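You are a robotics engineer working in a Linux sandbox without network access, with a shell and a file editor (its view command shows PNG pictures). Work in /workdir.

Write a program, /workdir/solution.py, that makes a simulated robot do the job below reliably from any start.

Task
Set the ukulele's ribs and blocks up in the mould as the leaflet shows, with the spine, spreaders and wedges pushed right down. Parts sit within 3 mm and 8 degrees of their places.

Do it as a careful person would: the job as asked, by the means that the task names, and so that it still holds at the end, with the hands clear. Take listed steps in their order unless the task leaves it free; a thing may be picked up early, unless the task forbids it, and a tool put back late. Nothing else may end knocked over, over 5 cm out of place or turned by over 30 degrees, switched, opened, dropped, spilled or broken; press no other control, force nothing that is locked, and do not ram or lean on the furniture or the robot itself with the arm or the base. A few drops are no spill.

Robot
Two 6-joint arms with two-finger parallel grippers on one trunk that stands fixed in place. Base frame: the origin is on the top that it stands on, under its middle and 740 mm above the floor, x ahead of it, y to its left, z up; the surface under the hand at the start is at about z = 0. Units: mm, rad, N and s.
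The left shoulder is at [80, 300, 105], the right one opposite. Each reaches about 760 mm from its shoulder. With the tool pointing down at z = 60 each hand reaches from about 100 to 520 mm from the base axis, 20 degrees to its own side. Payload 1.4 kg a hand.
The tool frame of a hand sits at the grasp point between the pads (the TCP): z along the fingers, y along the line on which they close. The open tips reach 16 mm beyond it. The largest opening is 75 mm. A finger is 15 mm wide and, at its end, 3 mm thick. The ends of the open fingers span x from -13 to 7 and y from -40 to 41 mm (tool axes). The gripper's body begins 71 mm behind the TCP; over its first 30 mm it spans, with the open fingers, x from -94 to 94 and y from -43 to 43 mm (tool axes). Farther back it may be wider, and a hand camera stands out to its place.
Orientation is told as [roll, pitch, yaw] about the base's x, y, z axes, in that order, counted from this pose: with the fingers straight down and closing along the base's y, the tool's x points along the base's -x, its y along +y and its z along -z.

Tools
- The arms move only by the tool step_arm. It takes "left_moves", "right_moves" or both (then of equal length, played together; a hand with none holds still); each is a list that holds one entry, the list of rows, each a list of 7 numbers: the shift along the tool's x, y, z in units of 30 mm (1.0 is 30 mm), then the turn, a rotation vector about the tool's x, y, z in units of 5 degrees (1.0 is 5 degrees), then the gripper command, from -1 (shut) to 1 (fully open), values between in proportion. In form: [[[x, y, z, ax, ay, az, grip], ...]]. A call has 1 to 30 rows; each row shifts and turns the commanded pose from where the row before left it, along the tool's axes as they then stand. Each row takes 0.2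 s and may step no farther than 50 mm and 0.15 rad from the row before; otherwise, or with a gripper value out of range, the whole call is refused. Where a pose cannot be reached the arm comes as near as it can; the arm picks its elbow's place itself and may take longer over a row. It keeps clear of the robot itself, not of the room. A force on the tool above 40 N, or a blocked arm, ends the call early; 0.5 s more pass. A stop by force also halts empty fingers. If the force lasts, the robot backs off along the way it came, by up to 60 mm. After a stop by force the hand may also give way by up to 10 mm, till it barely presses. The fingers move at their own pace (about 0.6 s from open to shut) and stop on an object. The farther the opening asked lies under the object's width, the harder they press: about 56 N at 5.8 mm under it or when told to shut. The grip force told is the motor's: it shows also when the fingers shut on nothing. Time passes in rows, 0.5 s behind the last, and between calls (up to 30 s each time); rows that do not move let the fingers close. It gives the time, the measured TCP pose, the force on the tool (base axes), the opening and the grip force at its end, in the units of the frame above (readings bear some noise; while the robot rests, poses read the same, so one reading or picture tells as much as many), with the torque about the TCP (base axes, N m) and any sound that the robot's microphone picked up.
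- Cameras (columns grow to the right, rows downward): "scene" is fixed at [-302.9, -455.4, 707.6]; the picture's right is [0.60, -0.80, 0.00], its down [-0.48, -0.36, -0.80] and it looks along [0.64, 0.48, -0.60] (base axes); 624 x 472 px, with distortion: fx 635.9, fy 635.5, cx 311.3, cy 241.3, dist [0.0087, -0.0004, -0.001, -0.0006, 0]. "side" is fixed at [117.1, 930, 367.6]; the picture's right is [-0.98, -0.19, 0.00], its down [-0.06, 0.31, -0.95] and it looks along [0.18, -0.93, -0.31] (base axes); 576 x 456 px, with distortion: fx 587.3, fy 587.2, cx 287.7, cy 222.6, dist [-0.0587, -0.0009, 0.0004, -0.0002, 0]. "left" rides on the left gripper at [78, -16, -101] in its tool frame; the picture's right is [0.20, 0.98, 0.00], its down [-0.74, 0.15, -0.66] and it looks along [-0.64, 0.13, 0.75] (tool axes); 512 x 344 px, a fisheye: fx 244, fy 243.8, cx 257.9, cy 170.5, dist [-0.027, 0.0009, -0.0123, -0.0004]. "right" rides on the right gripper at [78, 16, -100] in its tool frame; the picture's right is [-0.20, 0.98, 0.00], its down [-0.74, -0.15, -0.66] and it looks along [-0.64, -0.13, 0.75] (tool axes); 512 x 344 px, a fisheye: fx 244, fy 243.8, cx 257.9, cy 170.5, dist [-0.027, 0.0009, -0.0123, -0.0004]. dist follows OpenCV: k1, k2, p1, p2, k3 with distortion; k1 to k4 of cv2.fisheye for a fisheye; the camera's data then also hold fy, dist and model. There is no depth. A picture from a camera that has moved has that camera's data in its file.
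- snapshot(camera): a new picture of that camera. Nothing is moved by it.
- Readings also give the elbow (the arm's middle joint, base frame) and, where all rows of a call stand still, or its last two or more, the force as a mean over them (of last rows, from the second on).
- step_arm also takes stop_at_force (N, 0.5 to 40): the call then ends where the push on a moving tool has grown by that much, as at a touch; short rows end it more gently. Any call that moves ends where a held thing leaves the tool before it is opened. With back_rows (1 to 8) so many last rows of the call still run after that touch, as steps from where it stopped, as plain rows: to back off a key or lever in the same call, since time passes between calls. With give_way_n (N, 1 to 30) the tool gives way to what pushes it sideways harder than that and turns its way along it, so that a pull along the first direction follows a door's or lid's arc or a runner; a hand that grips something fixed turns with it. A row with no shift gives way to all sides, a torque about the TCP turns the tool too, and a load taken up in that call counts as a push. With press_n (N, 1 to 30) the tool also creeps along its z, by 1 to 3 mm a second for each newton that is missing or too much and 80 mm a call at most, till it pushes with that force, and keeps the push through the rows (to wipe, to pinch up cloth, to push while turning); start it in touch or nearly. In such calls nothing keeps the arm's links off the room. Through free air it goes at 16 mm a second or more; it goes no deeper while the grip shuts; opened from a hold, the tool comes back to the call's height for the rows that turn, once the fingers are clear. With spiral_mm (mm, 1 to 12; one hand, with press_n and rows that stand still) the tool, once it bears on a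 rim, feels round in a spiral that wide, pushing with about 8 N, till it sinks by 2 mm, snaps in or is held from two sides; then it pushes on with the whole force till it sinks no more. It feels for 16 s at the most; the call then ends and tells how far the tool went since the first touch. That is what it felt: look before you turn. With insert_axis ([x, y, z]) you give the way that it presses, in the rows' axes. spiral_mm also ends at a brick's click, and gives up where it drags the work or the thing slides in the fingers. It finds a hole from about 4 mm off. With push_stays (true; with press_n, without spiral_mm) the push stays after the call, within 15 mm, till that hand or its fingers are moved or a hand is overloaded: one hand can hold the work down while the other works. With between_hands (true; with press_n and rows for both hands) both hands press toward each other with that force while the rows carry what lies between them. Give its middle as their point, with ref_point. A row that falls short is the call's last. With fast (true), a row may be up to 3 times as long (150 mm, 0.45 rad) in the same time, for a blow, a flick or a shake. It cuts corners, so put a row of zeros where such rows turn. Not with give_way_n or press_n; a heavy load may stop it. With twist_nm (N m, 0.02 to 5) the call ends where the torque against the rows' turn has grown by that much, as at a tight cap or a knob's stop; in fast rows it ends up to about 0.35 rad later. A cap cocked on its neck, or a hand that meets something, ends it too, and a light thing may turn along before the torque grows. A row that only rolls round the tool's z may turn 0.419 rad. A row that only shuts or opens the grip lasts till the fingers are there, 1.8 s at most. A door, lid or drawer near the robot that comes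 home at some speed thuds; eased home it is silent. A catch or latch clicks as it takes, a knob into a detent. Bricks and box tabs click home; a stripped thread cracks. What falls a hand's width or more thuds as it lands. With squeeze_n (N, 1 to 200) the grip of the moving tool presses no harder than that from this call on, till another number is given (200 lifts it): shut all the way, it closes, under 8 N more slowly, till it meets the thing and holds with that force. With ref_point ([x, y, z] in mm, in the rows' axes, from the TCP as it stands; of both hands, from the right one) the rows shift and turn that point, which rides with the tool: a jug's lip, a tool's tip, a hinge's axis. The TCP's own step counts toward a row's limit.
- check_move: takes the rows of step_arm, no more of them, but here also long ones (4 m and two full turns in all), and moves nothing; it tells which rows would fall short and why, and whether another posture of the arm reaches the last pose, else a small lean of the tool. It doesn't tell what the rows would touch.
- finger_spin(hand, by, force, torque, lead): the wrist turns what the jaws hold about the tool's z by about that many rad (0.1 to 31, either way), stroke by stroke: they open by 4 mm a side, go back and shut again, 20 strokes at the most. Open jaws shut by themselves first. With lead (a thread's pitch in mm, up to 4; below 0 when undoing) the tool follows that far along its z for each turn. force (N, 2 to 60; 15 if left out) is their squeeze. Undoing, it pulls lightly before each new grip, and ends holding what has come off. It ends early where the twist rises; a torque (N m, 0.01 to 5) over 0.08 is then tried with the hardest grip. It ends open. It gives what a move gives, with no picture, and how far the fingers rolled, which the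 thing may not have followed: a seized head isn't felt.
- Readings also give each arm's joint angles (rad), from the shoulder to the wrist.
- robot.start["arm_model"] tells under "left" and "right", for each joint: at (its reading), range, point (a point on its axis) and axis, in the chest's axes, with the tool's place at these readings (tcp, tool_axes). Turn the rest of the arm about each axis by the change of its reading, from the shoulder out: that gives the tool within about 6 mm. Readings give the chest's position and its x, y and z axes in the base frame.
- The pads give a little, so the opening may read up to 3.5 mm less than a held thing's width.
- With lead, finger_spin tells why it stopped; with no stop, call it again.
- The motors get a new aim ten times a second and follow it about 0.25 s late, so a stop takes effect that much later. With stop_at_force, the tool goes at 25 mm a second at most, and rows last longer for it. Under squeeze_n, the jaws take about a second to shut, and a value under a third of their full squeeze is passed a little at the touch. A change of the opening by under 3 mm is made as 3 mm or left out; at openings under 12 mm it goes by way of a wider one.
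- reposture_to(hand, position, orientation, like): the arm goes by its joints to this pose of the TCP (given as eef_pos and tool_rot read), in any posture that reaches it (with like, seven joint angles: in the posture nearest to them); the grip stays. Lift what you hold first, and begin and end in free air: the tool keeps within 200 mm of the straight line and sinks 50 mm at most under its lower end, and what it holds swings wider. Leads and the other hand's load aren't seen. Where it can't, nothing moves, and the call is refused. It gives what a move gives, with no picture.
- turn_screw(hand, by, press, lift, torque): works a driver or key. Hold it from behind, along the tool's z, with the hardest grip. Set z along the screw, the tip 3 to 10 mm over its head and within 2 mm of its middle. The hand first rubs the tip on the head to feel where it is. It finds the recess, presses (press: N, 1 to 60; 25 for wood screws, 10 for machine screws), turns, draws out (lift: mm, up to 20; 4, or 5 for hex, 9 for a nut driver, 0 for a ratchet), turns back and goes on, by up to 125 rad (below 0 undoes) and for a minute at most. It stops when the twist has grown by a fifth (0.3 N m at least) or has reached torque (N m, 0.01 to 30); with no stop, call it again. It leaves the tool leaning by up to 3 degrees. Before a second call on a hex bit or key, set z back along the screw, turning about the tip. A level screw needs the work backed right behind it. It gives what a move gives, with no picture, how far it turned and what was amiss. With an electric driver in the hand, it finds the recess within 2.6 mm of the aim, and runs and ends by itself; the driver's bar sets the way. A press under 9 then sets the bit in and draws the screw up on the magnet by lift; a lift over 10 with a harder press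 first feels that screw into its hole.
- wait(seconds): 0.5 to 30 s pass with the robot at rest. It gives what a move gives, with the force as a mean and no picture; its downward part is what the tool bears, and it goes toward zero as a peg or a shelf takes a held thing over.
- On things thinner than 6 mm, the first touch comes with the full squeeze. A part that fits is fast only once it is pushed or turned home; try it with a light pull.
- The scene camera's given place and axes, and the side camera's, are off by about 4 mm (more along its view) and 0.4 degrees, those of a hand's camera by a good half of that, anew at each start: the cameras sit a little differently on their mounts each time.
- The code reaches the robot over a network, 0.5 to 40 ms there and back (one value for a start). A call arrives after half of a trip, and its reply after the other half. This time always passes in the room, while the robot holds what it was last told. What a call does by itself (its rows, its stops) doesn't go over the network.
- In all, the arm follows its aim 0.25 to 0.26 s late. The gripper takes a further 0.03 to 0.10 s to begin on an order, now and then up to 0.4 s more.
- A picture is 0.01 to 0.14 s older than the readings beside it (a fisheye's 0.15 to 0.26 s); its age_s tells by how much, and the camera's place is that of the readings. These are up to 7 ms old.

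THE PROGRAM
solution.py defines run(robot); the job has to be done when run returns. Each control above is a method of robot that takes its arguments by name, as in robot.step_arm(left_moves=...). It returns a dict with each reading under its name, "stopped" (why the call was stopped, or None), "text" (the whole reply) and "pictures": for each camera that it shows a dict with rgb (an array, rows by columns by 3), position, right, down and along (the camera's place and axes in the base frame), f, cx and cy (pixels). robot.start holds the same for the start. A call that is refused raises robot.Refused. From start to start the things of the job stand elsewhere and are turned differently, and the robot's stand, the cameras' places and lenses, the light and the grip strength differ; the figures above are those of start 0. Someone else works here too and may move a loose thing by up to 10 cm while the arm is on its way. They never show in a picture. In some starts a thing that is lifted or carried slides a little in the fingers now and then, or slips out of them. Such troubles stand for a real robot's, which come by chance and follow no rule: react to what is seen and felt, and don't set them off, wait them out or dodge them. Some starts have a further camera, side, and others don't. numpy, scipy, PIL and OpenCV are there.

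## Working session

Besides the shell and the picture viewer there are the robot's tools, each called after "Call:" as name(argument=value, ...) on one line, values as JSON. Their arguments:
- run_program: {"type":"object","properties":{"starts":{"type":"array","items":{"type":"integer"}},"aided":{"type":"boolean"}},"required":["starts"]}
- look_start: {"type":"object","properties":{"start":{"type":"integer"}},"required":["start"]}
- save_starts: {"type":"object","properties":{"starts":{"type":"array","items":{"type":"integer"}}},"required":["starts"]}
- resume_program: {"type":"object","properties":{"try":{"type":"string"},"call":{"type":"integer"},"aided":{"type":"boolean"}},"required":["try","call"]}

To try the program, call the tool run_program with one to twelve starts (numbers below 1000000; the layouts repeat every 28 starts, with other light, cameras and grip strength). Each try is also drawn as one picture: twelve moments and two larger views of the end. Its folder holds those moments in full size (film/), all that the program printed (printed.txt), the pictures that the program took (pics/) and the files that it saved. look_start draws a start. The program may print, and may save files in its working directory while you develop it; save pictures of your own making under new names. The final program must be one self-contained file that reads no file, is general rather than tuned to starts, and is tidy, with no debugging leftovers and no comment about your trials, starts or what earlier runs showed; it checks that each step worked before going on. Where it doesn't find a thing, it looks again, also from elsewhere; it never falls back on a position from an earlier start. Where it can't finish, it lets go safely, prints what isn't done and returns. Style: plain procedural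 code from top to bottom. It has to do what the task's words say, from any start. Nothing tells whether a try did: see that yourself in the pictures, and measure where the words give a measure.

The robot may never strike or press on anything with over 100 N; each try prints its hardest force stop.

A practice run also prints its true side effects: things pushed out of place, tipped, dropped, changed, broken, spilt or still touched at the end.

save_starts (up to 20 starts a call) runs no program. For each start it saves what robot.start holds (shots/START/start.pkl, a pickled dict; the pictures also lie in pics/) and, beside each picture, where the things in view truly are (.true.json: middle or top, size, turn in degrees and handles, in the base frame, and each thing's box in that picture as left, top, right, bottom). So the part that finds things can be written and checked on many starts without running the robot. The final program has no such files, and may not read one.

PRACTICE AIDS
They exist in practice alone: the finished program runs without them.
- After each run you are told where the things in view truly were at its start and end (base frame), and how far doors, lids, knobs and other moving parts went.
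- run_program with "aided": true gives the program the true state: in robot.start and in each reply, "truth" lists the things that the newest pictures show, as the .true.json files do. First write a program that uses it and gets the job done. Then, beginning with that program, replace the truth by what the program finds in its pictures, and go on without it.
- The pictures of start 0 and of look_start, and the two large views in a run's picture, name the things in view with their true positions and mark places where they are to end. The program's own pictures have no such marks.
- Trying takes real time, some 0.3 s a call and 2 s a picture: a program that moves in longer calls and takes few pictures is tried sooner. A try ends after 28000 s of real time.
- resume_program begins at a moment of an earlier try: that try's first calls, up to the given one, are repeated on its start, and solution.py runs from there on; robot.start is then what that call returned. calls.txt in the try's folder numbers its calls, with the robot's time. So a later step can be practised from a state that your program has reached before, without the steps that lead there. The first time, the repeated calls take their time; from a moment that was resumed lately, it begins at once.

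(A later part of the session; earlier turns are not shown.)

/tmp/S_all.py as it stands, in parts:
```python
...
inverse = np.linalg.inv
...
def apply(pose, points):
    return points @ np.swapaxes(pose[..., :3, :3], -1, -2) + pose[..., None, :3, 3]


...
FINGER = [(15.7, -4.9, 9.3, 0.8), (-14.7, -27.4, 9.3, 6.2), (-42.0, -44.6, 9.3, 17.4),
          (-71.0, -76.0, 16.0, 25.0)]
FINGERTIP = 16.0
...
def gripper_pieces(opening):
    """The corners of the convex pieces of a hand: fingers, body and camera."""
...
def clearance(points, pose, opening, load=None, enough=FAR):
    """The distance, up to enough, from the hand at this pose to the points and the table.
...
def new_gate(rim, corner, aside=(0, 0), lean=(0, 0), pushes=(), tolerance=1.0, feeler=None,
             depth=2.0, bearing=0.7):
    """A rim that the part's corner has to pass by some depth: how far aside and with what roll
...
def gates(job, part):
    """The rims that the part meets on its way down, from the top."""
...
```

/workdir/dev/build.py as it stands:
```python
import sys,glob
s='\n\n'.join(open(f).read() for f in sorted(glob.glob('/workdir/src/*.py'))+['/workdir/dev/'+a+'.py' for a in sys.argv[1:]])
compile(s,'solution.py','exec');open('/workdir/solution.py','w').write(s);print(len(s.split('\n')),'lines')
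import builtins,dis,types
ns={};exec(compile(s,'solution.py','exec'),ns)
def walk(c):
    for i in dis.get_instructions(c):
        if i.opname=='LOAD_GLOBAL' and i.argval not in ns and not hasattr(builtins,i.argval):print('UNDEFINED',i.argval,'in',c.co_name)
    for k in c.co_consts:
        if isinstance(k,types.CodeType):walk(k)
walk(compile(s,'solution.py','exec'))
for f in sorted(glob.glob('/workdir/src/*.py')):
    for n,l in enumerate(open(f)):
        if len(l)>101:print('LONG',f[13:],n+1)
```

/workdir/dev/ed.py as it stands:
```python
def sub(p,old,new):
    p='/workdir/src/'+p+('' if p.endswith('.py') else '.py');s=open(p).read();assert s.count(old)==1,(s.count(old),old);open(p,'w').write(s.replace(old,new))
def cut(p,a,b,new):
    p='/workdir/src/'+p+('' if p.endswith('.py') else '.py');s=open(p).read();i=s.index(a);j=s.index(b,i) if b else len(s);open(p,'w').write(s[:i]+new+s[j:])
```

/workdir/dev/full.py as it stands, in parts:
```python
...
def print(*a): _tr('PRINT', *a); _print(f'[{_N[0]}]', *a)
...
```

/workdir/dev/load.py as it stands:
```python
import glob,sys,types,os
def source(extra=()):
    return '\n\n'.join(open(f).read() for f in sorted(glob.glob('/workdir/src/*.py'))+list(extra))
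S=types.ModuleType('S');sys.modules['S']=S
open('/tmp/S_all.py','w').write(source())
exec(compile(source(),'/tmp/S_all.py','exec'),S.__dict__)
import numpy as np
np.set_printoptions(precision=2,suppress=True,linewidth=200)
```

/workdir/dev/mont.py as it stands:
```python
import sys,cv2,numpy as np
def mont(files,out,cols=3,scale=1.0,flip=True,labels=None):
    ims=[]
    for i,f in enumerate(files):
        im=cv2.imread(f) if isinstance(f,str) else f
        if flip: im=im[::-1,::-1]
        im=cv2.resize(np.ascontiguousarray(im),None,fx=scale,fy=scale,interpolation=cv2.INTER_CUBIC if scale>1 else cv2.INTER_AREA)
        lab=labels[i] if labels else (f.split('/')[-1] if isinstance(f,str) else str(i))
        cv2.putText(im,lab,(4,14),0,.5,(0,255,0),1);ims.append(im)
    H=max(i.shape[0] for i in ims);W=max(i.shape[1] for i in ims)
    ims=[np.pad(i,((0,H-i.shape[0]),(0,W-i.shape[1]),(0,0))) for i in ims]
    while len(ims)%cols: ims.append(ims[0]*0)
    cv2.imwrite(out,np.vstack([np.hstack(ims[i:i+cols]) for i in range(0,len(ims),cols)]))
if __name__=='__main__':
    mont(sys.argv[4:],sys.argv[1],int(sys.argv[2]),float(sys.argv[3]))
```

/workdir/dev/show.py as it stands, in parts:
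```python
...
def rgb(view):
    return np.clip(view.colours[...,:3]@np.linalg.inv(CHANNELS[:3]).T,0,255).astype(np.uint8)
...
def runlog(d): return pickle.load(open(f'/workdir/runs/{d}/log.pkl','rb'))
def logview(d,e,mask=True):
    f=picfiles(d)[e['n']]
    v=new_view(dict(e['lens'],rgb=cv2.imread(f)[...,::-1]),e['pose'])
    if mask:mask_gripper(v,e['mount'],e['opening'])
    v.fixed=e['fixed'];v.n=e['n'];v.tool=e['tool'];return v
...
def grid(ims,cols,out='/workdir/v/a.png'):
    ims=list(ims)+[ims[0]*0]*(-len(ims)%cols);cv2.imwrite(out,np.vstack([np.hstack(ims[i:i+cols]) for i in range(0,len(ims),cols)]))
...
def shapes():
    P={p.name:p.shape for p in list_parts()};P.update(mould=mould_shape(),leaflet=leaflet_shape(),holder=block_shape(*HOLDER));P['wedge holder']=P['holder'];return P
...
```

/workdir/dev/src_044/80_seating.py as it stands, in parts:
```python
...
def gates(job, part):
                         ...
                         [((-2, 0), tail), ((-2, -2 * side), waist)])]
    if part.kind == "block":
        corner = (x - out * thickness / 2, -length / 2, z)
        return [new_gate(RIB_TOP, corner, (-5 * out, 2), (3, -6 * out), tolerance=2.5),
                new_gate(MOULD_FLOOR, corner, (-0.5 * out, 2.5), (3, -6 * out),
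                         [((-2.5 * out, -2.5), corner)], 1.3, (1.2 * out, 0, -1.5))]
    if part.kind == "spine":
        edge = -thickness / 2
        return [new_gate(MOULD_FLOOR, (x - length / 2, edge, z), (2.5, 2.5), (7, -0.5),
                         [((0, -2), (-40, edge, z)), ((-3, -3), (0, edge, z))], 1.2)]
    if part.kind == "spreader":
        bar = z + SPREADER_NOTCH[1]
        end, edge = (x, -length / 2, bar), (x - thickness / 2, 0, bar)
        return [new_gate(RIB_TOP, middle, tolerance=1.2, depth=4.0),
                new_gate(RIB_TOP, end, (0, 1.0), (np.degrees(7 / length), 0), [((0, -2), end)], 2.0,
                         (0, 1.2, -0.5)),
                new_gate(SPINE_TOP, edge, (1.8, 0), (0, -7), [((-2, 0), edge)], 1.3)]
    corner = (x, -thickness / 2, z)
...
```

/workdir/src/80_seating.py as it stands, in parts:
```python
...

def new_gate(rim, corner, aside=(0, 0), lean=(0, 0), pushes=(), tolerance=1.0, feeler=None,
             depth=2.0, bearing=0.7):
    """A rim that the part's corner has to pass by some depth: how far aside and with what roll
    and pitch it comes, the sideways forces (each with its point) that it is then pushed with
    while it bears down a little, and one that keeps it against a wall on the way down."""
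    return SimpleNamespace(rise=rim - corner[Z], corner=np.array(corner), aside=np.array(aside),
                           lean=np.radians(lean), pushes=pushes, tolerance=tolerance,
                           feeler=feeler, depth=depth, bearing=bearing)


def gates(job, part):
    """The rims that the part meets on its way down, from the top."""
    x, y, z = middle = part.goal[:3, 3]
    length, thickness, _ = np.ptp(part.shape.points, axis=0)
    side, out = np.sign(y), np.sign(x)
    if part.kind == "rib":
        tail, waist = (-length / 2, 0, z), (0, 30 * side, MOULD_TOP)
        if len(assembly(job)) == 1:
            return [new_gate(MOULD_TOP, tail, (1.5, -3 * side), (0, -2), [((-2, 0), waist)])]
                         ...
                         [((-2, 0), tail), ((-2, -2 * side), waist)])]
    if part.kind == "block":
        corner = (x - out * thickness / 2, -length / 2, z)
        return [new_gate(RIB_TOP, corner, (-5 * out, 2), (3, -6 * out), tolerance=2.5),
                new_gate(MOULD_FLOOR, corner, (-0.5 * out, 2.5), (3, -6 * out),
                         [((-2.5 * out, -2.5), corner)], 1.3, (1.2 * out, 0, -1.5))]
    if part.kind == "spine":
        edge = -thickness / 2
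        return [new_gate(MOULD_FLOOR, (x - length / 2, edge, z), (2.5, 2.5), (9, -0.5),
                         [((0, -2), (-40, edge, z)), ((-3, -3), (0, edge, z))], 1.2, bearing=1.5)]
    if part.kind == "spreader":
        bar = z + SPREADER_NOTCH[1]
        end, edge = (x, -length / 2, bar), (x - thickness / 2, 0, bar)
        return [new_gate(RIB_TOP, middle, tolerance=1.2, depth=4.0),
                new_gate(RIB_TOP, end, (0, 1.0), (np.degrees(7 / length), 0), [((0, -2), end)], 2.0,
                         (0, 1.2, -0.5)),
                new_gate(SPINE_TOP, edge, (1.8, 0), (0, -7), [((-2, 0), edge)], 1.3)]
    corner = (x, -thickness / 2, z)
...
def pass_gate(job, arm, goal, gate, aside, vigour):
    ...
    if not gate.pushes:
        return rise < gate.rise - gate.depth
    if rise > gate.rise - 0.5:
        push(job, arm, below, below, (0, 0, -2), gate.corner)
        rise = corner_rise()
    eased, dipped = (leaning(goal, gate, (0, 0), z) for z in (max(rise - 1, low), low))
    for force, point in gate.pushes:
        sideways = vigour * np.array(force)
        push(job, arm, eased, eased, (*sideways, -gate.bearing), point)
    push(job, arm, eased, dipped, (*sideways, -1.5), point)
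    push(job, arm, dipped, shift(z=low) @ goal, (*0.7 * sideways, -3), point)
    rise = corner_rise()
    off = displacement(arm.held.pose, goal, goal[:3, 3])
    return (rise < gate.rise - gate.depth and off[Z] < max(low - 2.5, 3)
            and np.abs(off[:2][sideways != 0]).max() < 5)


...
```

View /workdir/v/a.png

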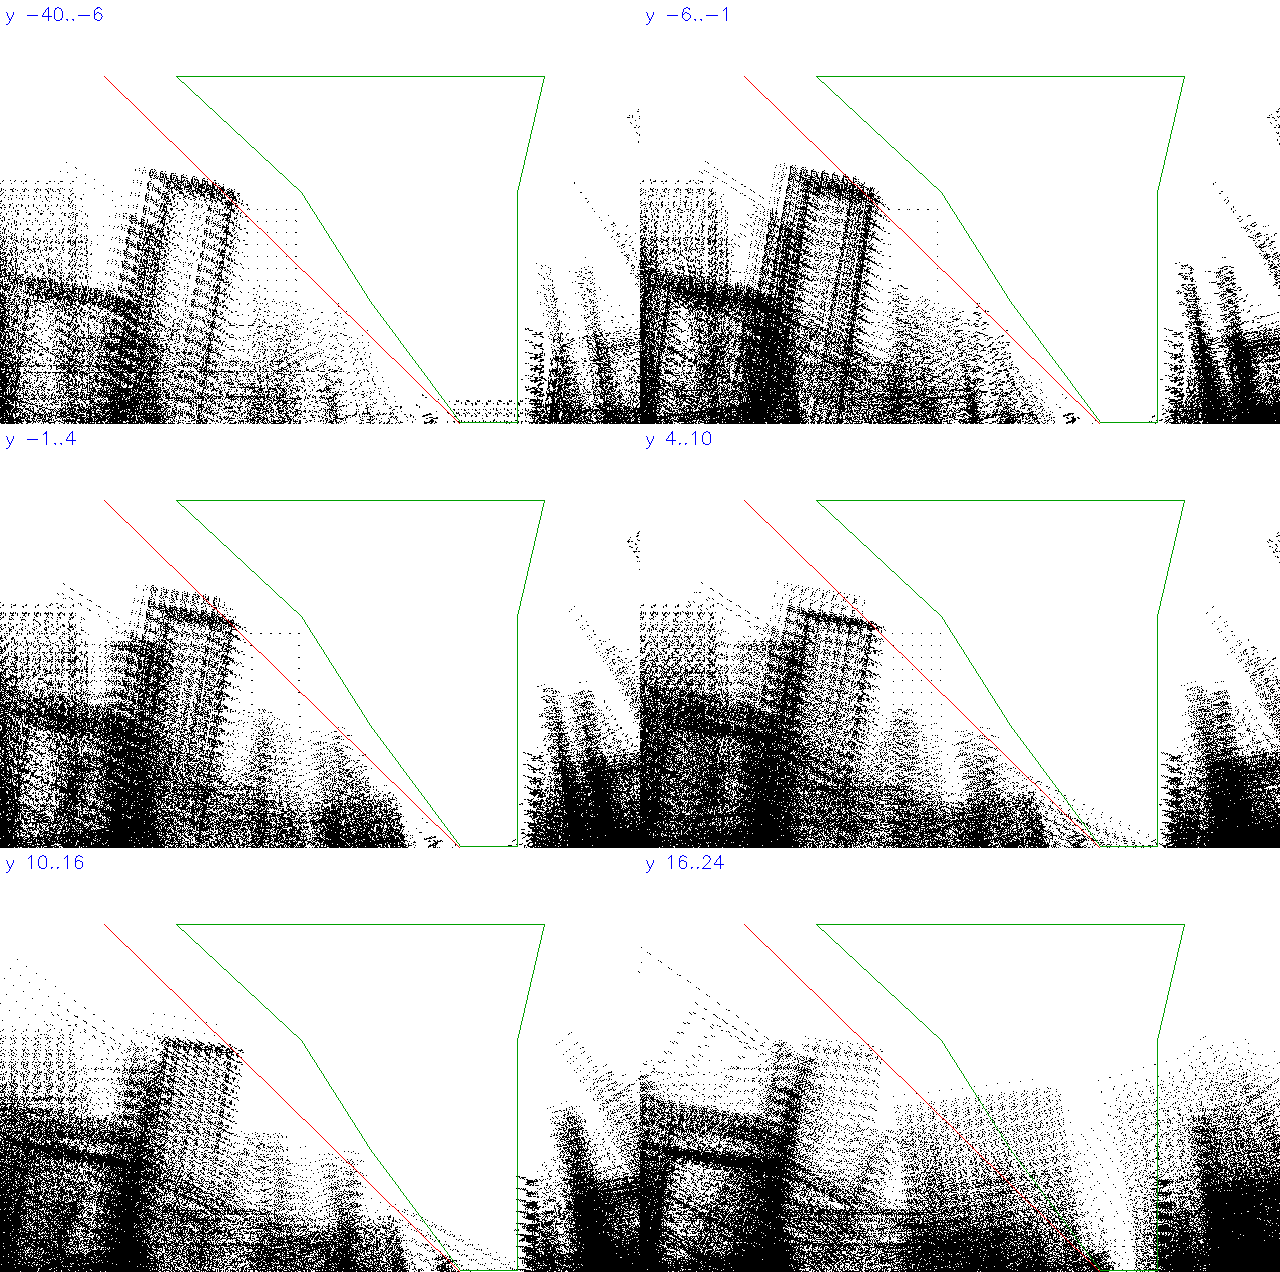

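```bash
cd /workdir/dev; cat > /tmp/p.py <<'EOF'
from show import *
R,meta=pickle.load(open('/tmp/R.pkl','rb'))
depth=(R[:,0]-(-5+(R[:,2]-16)*89/87))/np.sqrt(2)
m=(R[:,3]>-9)&(R[:,3]<np.interp(R[:,2],[-42,16],[12,1]))&(R[:,0]<-10)&(depth>-4)&(R[:,2]<8)
last=None
for i in np.unique(R[m,4]).astype(int):
    s=m&(R[:,4]==i);k=np.flatnonzero(s)[depth[s].argmax()]
    if '108' in meta[i][0] and meta[i][3]=='spine' and depth[k]<3: continue
    print(meta[i],'depth',round(float(depth[k]),1),R[k,:4].round())
EOF
PYTHONPATH=.:$PYTHONPATH python3 /tmp/p.py | head -70
```

```text
('035_start102', 514, 'left rib', 'medium spreader', 15.4) depth -3.5 [-34.  13.  -8.   5.]
('035_start102', 518, 'left rib', 'medium spreader', 15.4) depth -3.6 [-35.  13.  -9.   6.]
('035_start102', 522, 'left rib', 'medium spreader', 15.4) depth -3.4 [-36.  12. -10.   4.]
('035_start119', 312, 'left rib', 'tail block', 15.4) depth -3.1 [-32.  12.  -6.   4.]
('035_start119', 325, 'left rib', 'tail block', 15.4) depth -3.0 [-29.  12.  -3.   4.]
('035_start119', 330, 'left rib', 'tail block', 15.2) depth -3.5 [-28.  11.  -1.   4.]
('035_start119', 334, 'left rib', 'tail block', 15.4) depth -0.6 [-25.  12.  -3.   4.]
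('035_start119', 366, 'neck wedge', 'tail block', 29.0) depth 10.6 [-45.  20. -38.   5.]
('035_start92', 331, 'left rib', 'short spreader', 15.1) depth -1.8 [-28.  -4.  -4.  -4.]
('035_start92', 335, 'left rib', 'short spreader', 15.1) depth 0.5 [-28.  -2.  -7.  -5.]
('035_start93', 392, 'left rib', 'tail block', 15.4) depth -3.5 [-23.  11.   3.   3.]
('035_start93', 396, 'left rib', 'tail block', 15.4) depth -3.5 [-32.  13.  -6.   5.]
('035_start93', 401, 'left rib', 'tail block', 15.4) depth -3.5 [-24.  11.   3.   3.]
('035_start93', 405, 'left rib', 'tail block', 15.4) depth -2.0 [-29.  12.  -4.   4.]
('035_start93', 414, 'left rib', 'tail block', 15.4) depth -3.4 [-32.  12.  -5.   4.]
('035_start93', 425, 'left rib', 'tail block', 15.4) depth -2.1 [-31.  13.  -6.   5.]
('035_start93', 430, 'left rib', 'tail block', 15.4) depth -3.6 [-24.  11.   2.   3.]
('035_start93', 434, 'left rib', 'tail block', 15.4) depth -2.6 [-31.  13.  -6.   5.]
('035_start93', 439, 'left rib', 'tail block', 15.4) depth -3.6 [-24.  11.   3.   3.]
('035_start93', 443, 'left rib', 'tail block', 15.4) depth -1.3 [-28.  12.  -5.   5.]
('035_start94', 425, 'spine', 'medium spreader', 15.1) depth -2.8 [-20.   9.   6.   2.]
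('036_start100', 344, 'right rib', 'short spreader', 15.2) depth -1.0 [-35.   3. -12.  -5.]
('036_start100', 348, 'right rib', 'short spreader', 15.2) depth -0.2 [-35.   3. -13.  -4.]
('036_start100', 501, 'spine', 'medium spreader', 15.2) depth -3.4 [-22.  -8.   4.   1.]
('036_start103', 414, 'spine', 'short spreader', 15.2) depth -2.3 [-23.  -9.   2.   1.]
('036_start103', 418, 'spine', 'short spreader', 15.2) depth -2.6 [-23.  -9.   2.   2.]
('036_start104', 416, 'left rib', 'medium spreader', 15.3) depth -3.7 [-33.  11.  -7.   3.]
('036_start104', 420, 'left rib', 'medium spreader', 15.3) depth -1.0 [-34.  13. -11.   5.]
('036_start105', 409, 'spine', 'short spreader', 15.0) depth -1.9 [-22.  -9.   3.   2.]
('036_start105', 475, 'left rib', 'medium spreader', 15.2) depth -1.7 [-34.  13. -10.   5.]
('036_start105', 479, 'left rib', 'medium spreader', 15.2) depth -0.4 [-34.  14. -12.   6.]
('036_start106', 347, 'left rib', 'short spreader', 15.0) depth -2.9 [-30.  -3.  -5.  -4.]
('036_start106', 351, 'left rib', 'short spreader', 15.0) depth -2.4 [-30.  -3.  -6.  -4.]
('036_start107', 396, 'spine', 'medium spreader', 15.1) depth -3.3 [-21.  10.   5.   3.]
('036_start107', 400, 'spine', 'medium spreader', 15.1) depth -3.4 [-21.  10.   5.   3.]
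('036_start97', 401, 'left rib', 'medium spreader', 15.2) depth -1.1 [-32.  11.  -9.   3.]
('036_start97', 405, 'left rib', 'medium spreader', 15.2) depth 1.4 [-32.  12. -12.   4.]
('036_start98', 392, 'right rib', 'medium spreader', 15.1) depth -2.4 [-37. -14. -12.   6.]
('037_start97', 366, 'spine', 'short spreader', 15.2) depth -2.0 [-22.   9.   3.   1.]
('039_start97', 370, 'spine', 'short spreader', 15.2) depth -2.9 [-22.   9.   4.   1.]
('039_start97', 374, 'spine', 'short spreader', 15.2) depth -2.3 [-22.   9.   2.   1.]
('043_start100', 400, 'spine', 'medium spreader', 15.2) depth -2.7 [-20.  -9.   5.   1.]
('044_start108', 746, 'spine', 'medium spreader', 15.3) depth -3.9 [-23.  10.   4.   2.]
('044_start108', 750, 'spine', 'medium spreader', 15.3) depth -1.6 [-23. -11.   0.   3.]
('044_start109', 310, 'spine', 'long spreader', 15.4) depth -3.2 [-21.  -8.   5.   1.]
('044_start110', 414, 'left rib', 'short spreader', 15.1) depth -3.7 [-32.  -4.  -6.  -4.]
('044_start110', 418, 'left rib', 'short spreader', 15.1) depth -3.4 [-32.  -3.  -6.  -5.]
('044_start111', 468, 'spine', 'short spreader', 15.1) depth -3.9 [-21.   9.   6.   2.]
('044_start111', 509, 'right rib', 'medium spreader', 15.1) depth -3.7 [-33. -11.  -6.   3.]
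('044_start111', 513, 'right rib', 'medium spreader', 15.1) depth 1.7 [-33. -13. -14.   6.]
('044_start115', 331, 'spine', 'short spreader', 15.0) depth -2.2 [-21. -10.   3.   3.]
('044_start120', 376, 'left rib', 'short spreader', 15.2) depth -2.3 [-29.  -3.  -4.  -4.]
('044_start120', 380, 'left rib', 'short spreader', 15.2) depth -1.2 [-29.  -2.  -6.  -5.]
('044_start121', 490, 'spine', 'medium spreader', 15.1) depth -3.9 [-23.   9.   4.   1.]
('044_start122', 342, 'spine', 'short spreader', 15.1) depth -2.4 [-21. -11.   4.   3.]
('044_start128', 514, 'spine', 'medium spreader', 15.2) depth -4.0 [-22.   7.   4.  -1.]
('044_start129', 486, 'right rib', 'medium spreader', 15.2) depth -3.4 [-40. -13. -13.   5.]
('045_start108', 237, 'tail block', 'spine', 17.6) depth 3.2 [-64.  13. -46.   4.]
('047_start129', 389, 'spine', 'medium spreader', 15.4) depth -3.5 [-23.  11.   4.   3.]
```

```bash
cd /workdir/dev; grep -l "plan_move\|plan_carry" *.py; cat load.py; cat $(grep -l "plan_move" t*.py | tail -1); sed -n 205,243p ../src/20_shapes.py; grep -n "FINGER\b" ../src/*.py
```

```text
ex10.py
exlib.py
full.py
t24.py
import glob,sys,types,os
def source(extra=()):
    return '\n\n'.join(open(f).read() for f in sorted(glob.glob('/workdir/src/*.py'))+list(extra))
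S=types.ModuleType('S');sys.modules['S']=S
open('/tmp/S_all.py','w').write(source())
exec(compile(source(),'/tmp/S_all.py','exec'),S.__dict__)
import numpy as np
np.set_printoptions(precision=2,suppress=True,linewidth=200)
import sys,time;sys.path.insert(0,'/workdir/dev')
from show import *
def truejob(s):
    st=start(s%28);job=SimpleNamespace(verdicts={},chance=np.random.default_rng(0),arms=[new_arm(st,n) for n in('left','right')]);m=mouldxy(s)
    for a in job.arms:a.base=shift(*-m);a.joints=PARKED*[a.side,1,1,1,1,1];a.parked=True
    job.mould=SimpleNamespace(name='mould',shape=mould_shape(),pose=np.eye(4));job.leaflet=SimpleNamespace(name='leaflet',shape=leaflet_shape(),pose=shift(163))
    job.surroundings=np.stack(np.meshgrid(range(60,400,10),[-490,490],range(0,300,10)),-1).reshape(-1,3)
    job.parts=list_parts();job.holders=[SimpleNamespace(name='holder',shape=block_shape(*HOLDER),pose=shift(65,y)) for y in(152,-152)]
    T=truth(s)
    for p in job.parts:
        if p.kind=='rib':
            sg=np.sign(p.goal[1,3]);t=[t for t in T if 'rib' in t['name'] and (t['centre'][1]-m[1])*sg>0][0];c=np.array(t['centre'])-m
            p.pose=shift(c[0],c[1])@spin(Z,np.radians(t['yaw'])-sg*np.pi/2)@shift(0,sg*9.5)
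        elif p.kind=='wedge':p.pose=shift(65,152 if 'neck' in p.name else -152,4)
        else:p.pose=truepose(s,p.name)
    job.things=[job.mould,job.leaflet]+job.parts+job.holders;return job
import S
S.crampedness=lambda job,arm,tools:[np.inf,4,2,0][np.searchsorted([7,11,15],body_room(arm,joints_for(arm,tools)).min())]
if __name__=='__main__':
  for s in map(int,sys.argv[1:]):
    job=truejob(s);o=[];t0=time.time()
    for p in job.parts:
      for leg in range(3):
        try:b=plan_move(job,p)
        except Setback:o.append('--NONE--');break
        tilt=np.degrees(np.arcsin(b.hold[2,0]));tip=(b.hold@[0,0,16,1])[2];relay=b.target[2,3]<3
        o.append(f'{b.arm.name[0]}{b.cost:.1f}/{tilt:.0f}'+('s' if b.sidling else '')+('>' if relay else ''));p.pose=b.target
        if not relay:break
      p.pose=p.goal;p.seated=True
    print(s,mouldxy(s)[:2],' '.join(o),f'{time.time()-t0:.0f}s',flush=True)


def wedge_shape():
    half, point, taper = WEDGE[X] / 2, WEDGE_POINT[0] / 2, WEDGE_POINT[1]
    right = [(point, 0), (half, taper), (half, WEDGE[Z])]
    boxes = [(-point, point, 0, taper), (-half, half, taper, WEDGE[Z])]
    return slab_shape(right + [(-x, z) for x, z in right[::-1]], WEDGE[Y], boxes)


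def leaflet_shape():
    """The sheet leans back from its foot, which lies on the y axis."""
    width, height, lean = LEAFLET
    foot = np.array([[0, -width / 2, 5.6], [0, width / 2, 5.6]])
    head = foot + height * np.array([np.sin(lean), 0, np.cos(lean)])
    sheet = band(foot, head)
    props = [band(np.array([a, b]), np.array([b * [1, 1, 0], b])) for a, b in zip(foot, head)]
    return new_shape(sides(sheet[0]), [sheet, *props], [foot], 6.0, 6.0)


def fingers_shape(opening):
    """The outline of the open fingers as their own camera sees it."""
    lines = []
    for side in (1, -1):
        backs = [(near, side * (opening / 2 + thick), z) for z, _, near, thick in FINGER[:3]]
        pads = [(far, side * opening / 2, z) for z, far, _, _ in FINGER[:3]]
        lines += [backs, pads, [pads[0], backs[0]]]
    return new_shape(lines, [box_faces((-94, -43, -101), (0, 43, -71))], spacing=1.5)


def gripper_pieces(opening):
    """The corners of the convex pieces of a hand: fingers, body and camera."""
    pieces = []
    for side in (1, -1):
        sections = [[(x, side * (opening / 2 + y), z) for x in (far - min(thick, 5), near)
                     for y in (0, max(thick, 3))] for z, far, near, thick in FINGER]
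        pieces += [np.array(a + b) for a, b in zip(sections, sections[1:])]
    for low, high in (((-98, -58, -200), (15, 58, -68)), ((15, -45, -150), (102, 45, -74))):
        pieces.append(np.array(list(itertools.product(*zip(low, high))), float))
    return pieces
../src/20_shapes.py:28:FINGER = [(15.7, -4.9, 9.3, 0.8), (-14.7, -27.4, 9.3, 6.2), (-42.0, -44.6, 9.3, 17.4),
../src/20_shapes.py:228:        backs = [(near, side * (opening / 2 + thick), z) for z, _, near, thick in FINGER[:3]]
../src/20_shapes.py:229:        pads = [(far, side * opening / 2, z) for z, far, _, _ in FINGER[:3]]
../src/20_shapes.py:239:                     for y in (0, max(thick, 3))] for z, far, near, thick in FINGER]
```

```bash
cd /workdir/dev; (PYTHONPATH=.:$PYTHONPATH OMP_NUM_THREADS=1 python3 t24.py $(seq 0 27) > /tmp/plan_old.txt 2>&1 &) ; sleep 8; cat > /tmp/e1.py <<'EOF'
from ed import *
cut('20_shapes','def gripper_pieces(','    for low, high in (((-98','''def gripper_pieces(opening):
    """The corners of the convex pieces of a hand: fingers, body and camera. Nothing fits into
    the hollow between a fingertip and the body's rear corner, so that counts as finger."""
    pieces = []
    for side in (1, -1):
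        sections = [[(x, side * (opening / 2 + y), z) for y in (0, max(thick, 3))
                     for x in (np.interp(z, (-71, FINGERTIP), (-94, -5.5)), near)]
                    for z, _, near, thick in FINGER]
        pieces += [np.array(a + b) for a, b in zip(sections, sections[1:])]
''')
EOF
PYTHONPATH=.:$PYTHONPATH python3 /tmp/e1.py; grep -n "gripper_pieces" ../src/*.py; grep -n "def mask_gripper" -A16 ../src/30_vision.py; PYTHONPATH=.:$PYTHONPATH OMP_NUM_THREADS=1 timeout 560 python3 t24.py $(seq 0 27) > /tmp/plan_new.txt 2>&1; paste -d'\n' /tmp/plan_old.txt /tmp/plan_new.txt
```

```text
../src/20_shapes.py:234:def gripper_pieces(opening):
../src/30_vision.py:63:    for corners in gripper_pieces(opening)[:-2]:
../src/50_motion.py:158:            for corners in gripper_pieces(opening)]
../src/50_motion.py:196:    points = np.vstack(gripper_pieces(arm.opening))
60:def mask_gripper(view, mount, opening):
61-    """Mark what the hand hides from its own camera."""
62-    covered = np.zeros_like(view.usable)
63-    for corners in gripper_pieces(opening)[:-2]:
64-        points = np.linspace(corners[:, None], corners, 5).reshape(-1, 3)
65-        pixels = to_pixels(view.lens, apply(inverse(mount), points))
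66-        cv2.fillConvexPoly(covered, cv2.convexHull(np.round(pixels).astype(np.int32)), 1)
67-    rail = np.linspace([7.5, -58, -62], [7.5, 58, -62], 12)
68-    pixels = np.round(to_pixels(view.lens, apply(inverse(mount), rail))).astype(np.int32)
69-    cv2.fillPoly(covered, [np.vstack([pixels, pixels[[-1, 0]] + [0, 300]]).astype(np.int32)], 1)
70-    view.usable[cv2.dilate(covered, np.ones((7, 7), np.uint8)) > 0] = 0
71-
72-
73-def hidden(points, eye, faces):
74-    """Which points lie behind one of the faces, or far behind one and just beside it."""
75-    corners, rays = (faces - eye).astype(np.float32), (points - eye).astype(np.float32)
76-    normals = unit(np.cross(corners[:, 2] - corners[:, 0], corners[:, 3] - corners[:, 1]))
0 [310. 120.] l1.8/0 r2.6/-16 l3.6/-8 l7.0/16> l1.7/0 r3.7/-28 l2.0/0 l5.1/-36 l2.4/-8 l2.7/-16 l3.5/-24 19s
0 [310. 120.] l1.8/0 r2.6/-16 l3.9/-16 l7.0/16> l1.7/0 r3.7/-28 l2.0/0 l5.1/-36 l2.5/-8 l2.7/-16 l3.5/-24 20s
1 [360. -30.] l2.2/-8 r2.2/-8 r5.2/8> r3.4/-28 r2.6/-8 r1.2/-8 l2.3/-8 r2.3/-8 r2.9/-16 l4.0/-40 r3.5/-24 16s
1 [360. -30.] l2.2/-8 r2.2/-8 r5.2/8> r3.4/-28 r2.6/-8 r1.2/-8 l2.4/-8 r2.4/-8 r2.9/-16 l4.0/-40 r3.5/-24 17s
2 [310.  20.] l1.8/0 r2.2/-8 l3.7/-24 r2.6/0 r1.2/-8 l2.1/0 r5.1/-8 l5.0/16> l2.4/-8 l3.0/-24 r3.8/-28 18s
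2 [310.  20.] l1.8/0 r2.2/-8 l3.7/-24 r2.6/0 r1.2/-8 l2.1/0 r7.5/-16 l5.0/16> l2.4/-8 l3.0/-24 r3.8/-28 48s
3 [ 360. -230.] r1.8/0 r1.8/0 r2.8/-16 r2.4/0 r1.1/0 l3.7/-36 r2.3/-8 r2.4/-8 r2.6/-16 r3.3/-8 10s
3 [ 360. -230.] r1.8/0 r1.8/0 r3.0/-16 r2.4/0 r1.1/0 l3.7/-36 r2.4/-8 r2.4/-8 r2.6/-16 r3.3/-8 12s
4 [310.  20.] l1.8/0 r2.2/-8 l3.1/-24 l2.1/0 r3.3/0> r1.2/-8 l2.3/-8 r3.4/-8 l2.9/-16 l3.0/-24 r3.8/-28 10s
4 [310.  20.] l1.8/0 r2.2/-8 l3.2/-24 l2.1/0 r3.3/0> r1.2/-8 l2.4/-8 r3.5/-8 l2.9/-16 l3.0/-24 r3.8/-28 11s
5 [360. -30.] l2.2/-8 r2.2/-8 r3.4/-28 r1.9/0 r1.2/-8 l2.3/-8 r2.3/-8 l6.1/16> r2.7/-16 l4.0/-40 r3.5/-24 121s
5 [360. -30.] l2.2/-8 r2.2/-8 r3.4/-28 r1.9/0 r1.2/-8 l2.4/-8 r2.4/-8 l6.1/16> r2.7/-16 l4.0/-40 r3.5/-24 124s
6 [360. 120.] l1.8/0 r2.8/-16 l2.8/-16 l13.2/32s> l1.7/0 r3.3/0> l1.2/-8 l2.3/-8 l2.4/-8 l2.4/-8 l3.0/-24 l3.8/-28 29s
6 [360. 120.] l1.8/0 r2.8/-16 l3.0/-16 l13.3/32s> l1.7/0 r3.3/0> l1.2/-8 l2.4/-8 l2.7/-8 l2.5/-8 l3.0/-24 l3.8/-28 28s
7 [360. 120.] l1.8/0 r2.8/-16 l2.8/-16 l13.2/40s> l1.7/0 r4.7/-32 l2.0/0 l2.6/0 l2.4/-8 l3.0/-24 l3.8/-28 27s
7 [360. 120.] l1.8/0 r2.8/-16 l3.0/-16 l13.2/40s> l1.7/0 r4.7/-32 l2.0/0 l2.8/-16 l2.5/-8 l3.0/-24 l3.8/-28 28s
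8 [ 360. -130.] l2.6/-16 r2.1/0 r2.8/-16 r3.2/-24 r3.3/0> r1.2/0 l2.5/-16 r2.6/-8 r2.4/-8 r3.2/-28 r3.3/-16 10s
8 [ 360. -130.] l2.6/-16 r2.1/0 r3.0/-16 r3.2/-24 r3.3/0> r1.2/0 l2.5/-16 r3.0/-8 r2.4/-8 r3.2/-28 r3.3/-16 11s
9 [360. 120.] l1.8/0 r2.8/-16 l2.8/-16 l15.5/32s> l1.7/0 l3.8/-28 l2.2/-8 l3.3/-16 l2.4/-8 l3.0/-24 l3.8/-28 58s
9 [360. 120.] l1.8/0 r2.8/-16 l3.0/-16 l15.5/32s> l1.7/0 l3.8/-28 l2.2/-8 l3.3/-16 l2.5/-8 l3.0/-24 l3.8/-28 58s
10 [ 360. -130.] l2.6/-16 r2.1/0 r4.6/0> r2.8/-16 r1.7/0 r3.4/-8> r1.2/0 l2.5/-16 r2.3/-8 r2.4/-8 r3.2/-28 r3.3/-16 19s
10 [ 360. -130.] l2.6/-16 r2.1/0 r4.8/0> r3.0/-16 r1.7/0 r3.4/-8> r1.2/0 l2.5/-16 r2.4/-8 r2.4/-8 r3.2/-28 r3.3/-16 20s
11 [360. 120.] l1.8/0 r2.8/-16 l2.8/-16 l2.0/0 r3.3/0> l1.2/-8 l2.2/-8 r4.7/-36 l2.4/-8 l3.0/-24 l3.8/-28 12s
11 [360. 120.] l1.8/0 r2.8/-16 l3.0/-16 l2.0/0 r3.3/0> l1.2/-8 l2.2/-8 r4.7/-36 l2.5/-8 l3.0/-24 l3.8/-28 13s
12 [360.  70.] l1.8/0 r2.6/-16 l3.1/-24 l1.7/0 r3.3/0> l1.2/-8 l2.2/0 l2.8/-16 l3.5/-16 l3.0/-24 r4.1/-32 8s
12 [360.  70.] l1.8/0 r2.6/-16 l3.2/-24 l1.7/0 r3.3/0> l1.2/-8 l2.2/0 l2.8/-16 l3.5/-16 l3.0/-24 r4.1/-32 8s
13 [360. 120.] l1.8/0 r2.8/-16 l2.8/-16 r5.8/32 r4.7/-32 l2.2/-8 l2.3/-8 l3.6/8 l3.0/-24 l3.8/-28 7s
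13 [360. 120.] l1.8/0 r2.8/-16 l3.0/-16 r6.3/32> l1.7/0 r4.7/-32 l2.2/-8 l2.4/-8 l4.3/0 l3.0/-24 l3.8/-28 20s
14 [310. 120.] l1.8/0 r2.6/-16 l2.8/-16 l1.7/0 r3.2/0> l1.1/0 l2.0/0 r3.5/-28 l2.4/-8 l2.7/-16 l3.5/-24 9s
14 [310. 120.] l1.8/0 r2.6/-16 l3.0/-16 l1.7/0 r3.2/0> l1.1/0 l2.0/0 r3.5/-32 l2.5/-8 l2.7/-16 l3.5/-24 10s
15 [260.  70.] l1.8/0 r2.2/-8 r3.5/-28 l2.0/0 r1.6/-16 l2.0/0 r6.0/16> r2.3/-8 l3.2/-8 l2.8/-16 l4.2/-24 23s
15 [260.  70.] l1.8/0 r2.2/-8 r3.6/-28 l2.0/0 r1.6/-16 l2.0/0 r6.1/16> l2.4/-8 l3.2/-8 l2.8/-16 l4.2/-24 24s
16 [360. 120.] l1.8/0 r2.8/-16 l3.1/-24 l2.5/0 r4.7/-32 l2.2/-8 r5.2/-36 l2.4/-8 l3.0/-24 l3.8/-28 16s
16 [360. 120.] l1.8/0 r2.8/-16 l3.2/-24 l2.5/0 r4.7/-32 l2.2/-8 r5.2/-36 l2.5/-8 l3.0/-24 l3.8/-28 17s
17 [360. 120.] l1.8/0 r3.8/-16 l3.2/-24 l1.7/0 r4.7/-32 l2.3/-8 r4.9/-36 l2.4/-8 l3.0/-24 l3.8/-28 10s
17 [360. 120.] l1.8/0 r4.2/-16 l3.3/-24 l1.7/0 r4.7/-32 l2.4/-8 r4.9/-36 l2.5/-8 l3.0/-24 l3.8/-28 12s
18 [360.  70.] l1.8/0 r2.6/-16 l3.1/-24 l9.0/36s> l1.7/0 r2.9/-24 l2.2/-8 r3.4/-16 l3.6/0 l3.0/-24 r4.1/-32 17s
18 [360.  70.] l1.8/0 r2.6/-16 l3.2/-24 l9.0/36s> l1.7/0 r2.9/-24 l2.2/-8 r3.4/-16 l3.9/0 l3.0/-24 r4.1/-32 18s
19 [360. -30.] l2.2/-8 r2.2/-8 r3.4/-28 r1.9/0 r3.3/0> r1.2/-8 l2.3/-8 r5.3/16> r2.3/-8 l4.3/-32 l4.0/-40 r3.5/-24 18s
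19 [360. -30.] l2.2/-8 r2.2/-8 r3.4/-28 r1.9/0 r3.3/0> r1.2/-8 l2.4/-8 r5.4/16> r2.4/-8 l4.3/-32 l4.0/-40 r3.5/-24 19s
20 [360.  70.] l1.8/0 r2.8/-16 l3.1/-24 l1.7/0 r3.6/-16> l1.2/-8 l2.2/-8 l3.1/-16 l3.5/0 l3.0/-24 r4.1/-32 8s
20 [360.  70.] l1.8/0 r2.8/-16 l3.2/-24 l1.7/0 r3.6/-16> l1.2/-8 l2.2/-8 l3.1/-16 l3.8/0 l3.0/-24 r4.1/-32 8s
21 [360.  70.] l1.8/0 r2.6/-16 l3.1/-24 l1.7/0 r3.3/0> l1.2/-8 l2.0/0 r3.9/-28 l3.6/0 l3.0/-24 r4.1/-32 10s
21 [360.  70.] l1.8/0 r2.6/-16 l3.2/-24 l1.7/0 r3.3/0> l1.2/-8 l2.0/0 r4.1/-16 l3.8/0 l3.0/-24 r4.1/-32 11s
22 [360.  70.] l1.8/0 r2.6/-16 l3.1/-24 l1.7/0 r2.9/-24 l2.2/-8 r3.3/-28 l2.8/-16 l3.0/-24 r4.1/-32 8s
22 [360.  70.] l1.8/0 r2.6/-16 l3.2/-24 l1.7/0 r2.9/-24 l2.2/-8 r3.4/-16 l2.8/-16 l3.0/-24 r4.1/-32 7s
23 [360.  70.] l1.8/0 r2.6/-16 l3.1/-24 l1.7/0 r3.3/0> l1.2/-8 l2.5/-16 l3.1/-16 l2.7/-8 l3.0/-24 r4.1/-32 9s
23 [360.  70.] l1.8/0 r2.6/-16 l3.2/-24 l1.7/0 r3.3/0> l1.2/-8 l2.5/-16 l3.1/-16 l2.8/-16 l3.0/-24 r4.1/-32 8s
24 [360.  70.] l1.8/0 r2.6/-16 l3.1/-24 l1.7/0 r3.3/0> l1.2/-8 l2.0/0 l2.8/-16 l3.5/0 l3.0/-24 r4.1/-32 8s

25 [360.  70.] l1.8/0 r2.6/-16 l3.1/-24 l1.7/0 r3.3/0> l1.2/-8 l2.3/-8 r4.7/16> l2.3/-8 l2.8/-16 l3.0/-24 r4.1/-32 16s

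26 [360. -30.] l2.2/-8 r2.2/-8 r4.0/-24 l2.7/-16 r1.2/-8 l2.3/-8 r2.8/-16 l5.0/16> r2.7/-16 l4.0/-40 r3.5/-24 13s

27 [ 360. -130.] l2.6/-16 r2.1/0 r2.8/-16 r1.7/0 r3.4/-8> r1.2/0 l2.5/-16 r2.4/0 r2.9/-8 r3.2/-28 r3.3/-16 8s
```

```bash
cd /workdir/dev; cat > /tmp/p.py <<'EOF'
from show import *
import S
new=S.gripper_pieces
def old(opening):
    pieces = []
    for side in (1, -1):
        sections = [[(x, side * (opening / 2 + y), z) for x in (far - min(thick, 5), near)
                     for y in (0, max(thick, 3))] for z, far, near, thick in FINGER]
        pieces += [np.array(a + b) for a, b in zip(sections, sections[1:])]
    return pieces+[None,None]
ims=[]
d='044_start108';V=runlog(d)['views']
for held in ('left rib','neck block','spine','neck wedge'):
    e=[e for e in V if e['held']==held][4]
    S.gripper_pieces=old;a=logview(d,e);S.gripper_pieces=new;b=logview(d,e)
    im=rgb(a)[...,::-1].copy();im[a.usable==0]//=2;im[(a.usable>0)&(b.usable==0)]=(0,0,255);im[(a.usable==0)&(b.usable>0)]=(0,255,0)
    print(held,((a.usable>0)&(b.usable==0)).sum());ims.append(im[::-1,::-1])
grid(ims,2)
EOF
PYTHONPATH=.:$PYTHONPATH python3 /tmp/p.py
```

```text
left rib 0
neck block 118
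spine 85
neck wedge 68
```

View /workdir/v/a.png

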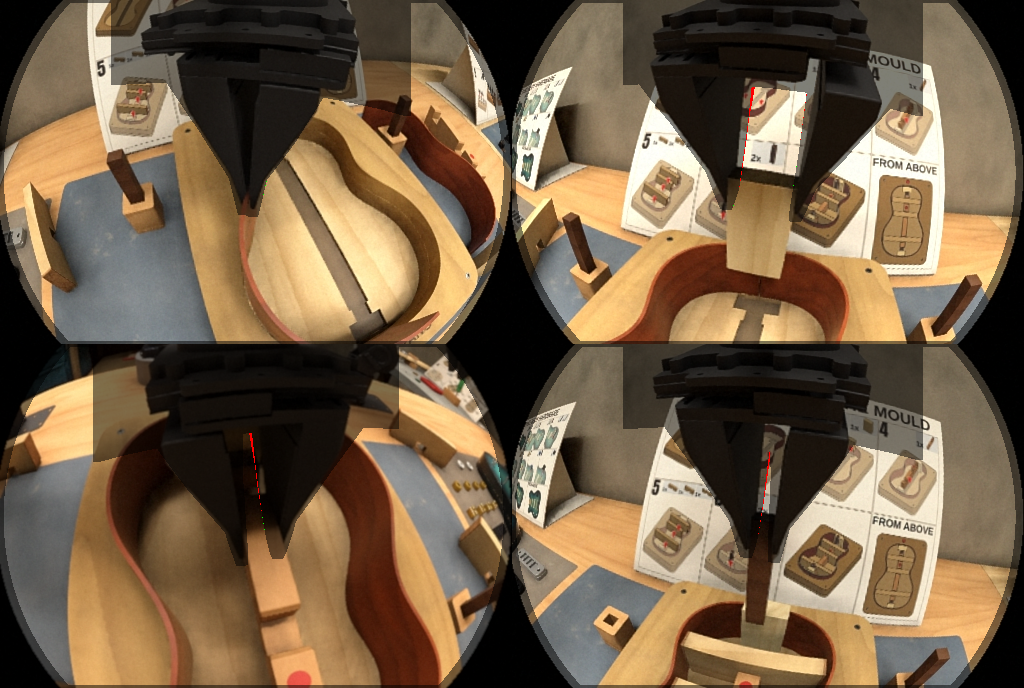

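```bash
cat > /tmp/e1.py <<'EOF'
from ed import *
sub('80_seating','(2.5, 2.5), (9, -0.5)','(2.5, 2.5), (7, -0.5)')
sub('80_seating','], 1.2, bearing=1.5)]','], 1.2)]')
sub('80_seating','-gate.bearing','-0.7')
cut('80_seating','def new_gate(','def gates(','''def new_gate(rim, corner, aside=(0, 0), lean=(0, 0), pushes=(), tolerance=1.0, feeler=None,
             depth=2.0):
    """A rim that the part's corner has to pass by some depth: how far aside and with what roll
    and pitch it comes, the forces (each with its point) that it is then pushed with, and one
    that keeps it against a wall on the way down."""
    return SimpleNamespace(rise=rim - corner[Z], corner=np.array(corner), aside=np.array(aside),
                           lean=np.radians(lean), pushes=pushes, tolerance=tolerance,
                           feeler=feeler, depth=depth)


''')
sub('20_shapes','''fingers, body and camera. Nothing fits into
    the hollow between a fingertip and the body's rear corner, so that counts as finger."""''','''fingers, body and camera. The hollow
    between a fingertip and the body's rear corner counts as finger."""''')
EOF
cd /workdir/dev; PYTHONPATH=.:$PYTHONPATH python3 /tmp/e1.py; cd ..; python3 dev/build.py tail full
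```

```text
2178 lines
```

Call:
resume_program(try="044_start108", call=191)

```text
start 108: the program ran to its end; ended at 571 s after 160 calls; force stops 0; side effects: none; picture: runs/049_start108/film.png
truly, at the start (base frame, mm): bent mahogany rib middle [360.0, -110.0, 28.0], turned -90.0 degrees; bent mahogany rib middle [360.0, 250.0, 28.0], turned 90.0 degrees; wide neck block middle [217.0, -97.0, 36.0], turned -124.0 degrees; narrow tail block middle [89.0, 156.0, 36.0], turned 156.0 degrees; notched spine middle [384.0, -217.0, 20.0], turned 160.0 degrees; long spreader middle [422.0, 359.0, 24.0], turned 30.0 degrees; short spreader middle [187.0, -200.0, 24.0], turned -93.0 degrees; medium spreader middle [198.0, 366.0, 24.0], turned 52.0 degrees; walnut wedge middle [425.0, -82.0, 48.0], turned 0.0 degrees; walnut wedge middle [425.0, 222.0, 48.0], turned 0.0 degrees; brass saddle middle [328.0, 406.0, 7.0], turned -90.0 degrees; brass thumb nut middle [278.0, 408.0, 5.0], turned -90.0 degrees; brass saddle middle [328.0, 454.0, 7.0], turned -90.0 degrees; black tailpiece middle [380.0, 490.0, 6.0], turned 0.0 degrees; silver bridge bar middle [437.0, 490.0, 6.0], turned 0.0 degrees; brass thumb nut middle [278.0, 457.0, 5.0], turned -90.0 degrees
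truly, at the end (base frame, mm): bent mahogany rib middle [359.0, 29.0, 43.0], turned -90.0 degrees; bent mahogany rib middle [359.0, 109.0, 43.0], turned 90.0 degrees; wide neck block middle [466.0, 70.0, 46.0], turned -90.0 degrees; narrow tail block middle [252.0, 70.0, 46.0], turned -91.0 degrees; notched spine middle [358.0, 70.0, 30.0], turned 0.0 degrees; long spreader middle [422.0, 359.0, 24.0], turned 30.0 degrees; short spreader middle [187.0, -200.0, 24.0], turned -93.0 degrees; medium spreader middle [198.0, 366.0, 24.0], turned 52.0 degrees; walnut wedge middle [425.0, -82.0, 48.0], turned 0.0 degrees; walnut wedge middle [425.0, 222.0, 48.0], turned 0.0 degrees; white spacer collar middle [227.0, 498.0, 4.0], turned -90.0 degrees; white spacer collar middle [227.0, 550.0, 4.0], turned -90.0 degrees; brass thumb nut middle [278.0, 457.0, 5.0], turned -90.0 degrees; brass thumb nut middle [278.0, 408.0, 5.0], turned -90.0 degrees; brass thumb nut middle [278.0, 506.0, 5.0], turned -90.0 degrees; brass thumb nut middle [278.0, 555.0, 5.0], turned -90.0 degrees
[295] Trouble while setting the spine: it does not go into its place.
calls 351 cpu 13 t 571.3
```

```bash
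cd /workdir; cut -c1-150 runs/049_start108/trace.txt | head -24; cd dev;  cat > /tmp/p.py <<'EOF'
from show import *
H=shapes()
L=runlog('049_start108')
for e in L['views']:
    if e['held']=='spine' and e['n']<260:
        P=dict(e['things'])['tail block'];top=apply(P,H['tail block'].skin)
        pts=top[top[:,2].argsort()].astype(np.float32)
        loc=apply(inverse(e['tool']),top[top[:,2]>80]);print(e['n'],e['touching'],loc.min(0).round(),loc.max(0).round(),round(clearance(pts,e['tool'],e['opening']),1))
EOF
PYTHONPATH=.:$PYTHONPATH python3 /tmp/p.py
```

```text
[191] == checkpoint t 343.6 spine
[191] PLAN spine right cost 5.2 tilt 16 tcp [-6.5  0.  44.3] open 38 w 18.0 src [  23. -287.  160.] tgt [-0.  0. 10.  0.]
[204]    watch  26.1 -286.5  28.4  -0.3   0.3 -20.4 q0.74/75 op17.4 [ 0 -1 -3] ih 
[204] TAKEN spine off plan   1.2   0.6   0.8  -0.1  -0.0   0.7 op 17.4
[207]    watch  -1.8  -3.3  75.7  -0.8   0.5   0.1 q0.66/492 op17.4 [1 0 0] ih 
[207]   gate rise 4.8 aside [2.5 2.5]
[209]    watch   2.3  -1.2   5.7   6.8   0.1  -0.5 q0.61/399 op17.4 [2 5 0] ih 
[211]    watch   1.5  -1.3   7.5   6.4  -0.2  -0.3 q0.63/407 op17.4 [ 1  0 -4] ih 
[213]    watch   1.4   0.8   8.6   6.6  -0.3  -0.0 q0.62/432 op17.4 [ 0  1 -2] ih 
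[215]    watch   2.7   3.3  11.0   7.2  -0.6   0.1 q0.62/443 op17.4 [ 1  1 -2] ih 
[217]    watch   3.7   4.8   4.6   7.1  -0.6   0.0 q0.62/439 op17.4 [0 1 5] ih 
[222]    watch  -3.6 -11.0   4.5  -1.9   0.5  -1.4 q0.64/424 op17.4 [-2 -5  5] ih 
[222]   -> FAILED
[223]   gate rise 4.8 aside [2.5 3.7]
[225]    watch   1.7   0.6   6.3   6.5   0.2  -0.1 q0.61/433 op17.4 [ 2  6 -1] ih 
[227]    watch   4.4   3.5  11.6   7.4  -0.8  -0.5 q0.62/441 op17.4 [ 0 -1 -3] ih 
[229]    watch   1.3   3.2   9.5   7.0  -0.1   0.1 q0.62/438 op17.4 [-2 -4 -1] ih 
[231]    watch   2.6   4.0   8.6   7.2  -0.3  -0.3 q0.61/441 op17.4 [-2 -4 -1] ih 
[233]    watch   4.3   5.6   4.9   7.5  -0.9   0.0 q0.62/442 op17.4 [1 1 8] ih 
[238]    watch  -4.0 -15.2   5.2  -2.5   0.6  -1.1 q0.62/433 op17.4 [ 1 -4  6] ih 
[238]   -> FAILED
[239]   gate rise 4.8 aside [2.5 1.3]
[241]    watch   0.9  -1.4   5.9   6.3  -0.3  -0.1 q0.62/406 op17.4 [2 6 0] ih 
[243]    watch   1.0   1.3   7.3   7.1  -0.1  -0.0 q0.63/432 op17.4 [ 0  1 -4] ih 
202 True [219. 205.  22.] [244. 239.  29.] 26.4
204 False [213. 202.  61.] [237. 236.  68.] 40.0
207 False [-114.  -18.   18.] [-98.  12.  22.] 40.0
209 False [-100.  -22.  -52.] [-83.   8. -45.] 8.6
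211 False [-99. -22. -51.] [-82.   8. -43.] 9.2
213 False [-99. -21. -50.] [-82.   9. -42.] 9.7
215 False [-100.  -19.  -49.] [-83.  11. -41.] 11.4
217 True [-99. -18. -56.] [-82.  12. -47.] 6.1
222 True [-94. -21. -51.] [-78.   9. -46.] 6.3
225 False [-99. -21. -51.] [-82.   9. -44.] 8.9
227 False [-102.  -18.  -49.] [-85.  12. -41.] 12.1
229 False [-99. -19. -49.] [-82.  11. -41.] 10.5
231 False [-100.  -18.  -51.] [-83.  12. -43.] 9.7
233 True [-99. -18. -56.] [-82.  12. -48.] 5.8
238 True [-94. -25. -50.] [-78.   5. -45.] 6.7
241 False [-97. -23. -52.] [-81.   7. -45.] 7.3
243 False [-98. -21. -51.] [-82.   9. -43.] 8.7
245 False [-100.  -22.  -50.] [-83.   8. -42.] 10.8
247 False [-99. -22. -53.] [-82.   8. -46.] 7.6
249 True [-99. -17. -56.] [-82.  12. -47.] 5.6
254 True [-93. -29. -50.] [-77.   2. -44.] 6.3
257 False [-99. -22. -52.] [-82.   8. -44.] 8.8
259 False [-101.  -17.  -49.] [-85.  13. -41.] 12.5
```

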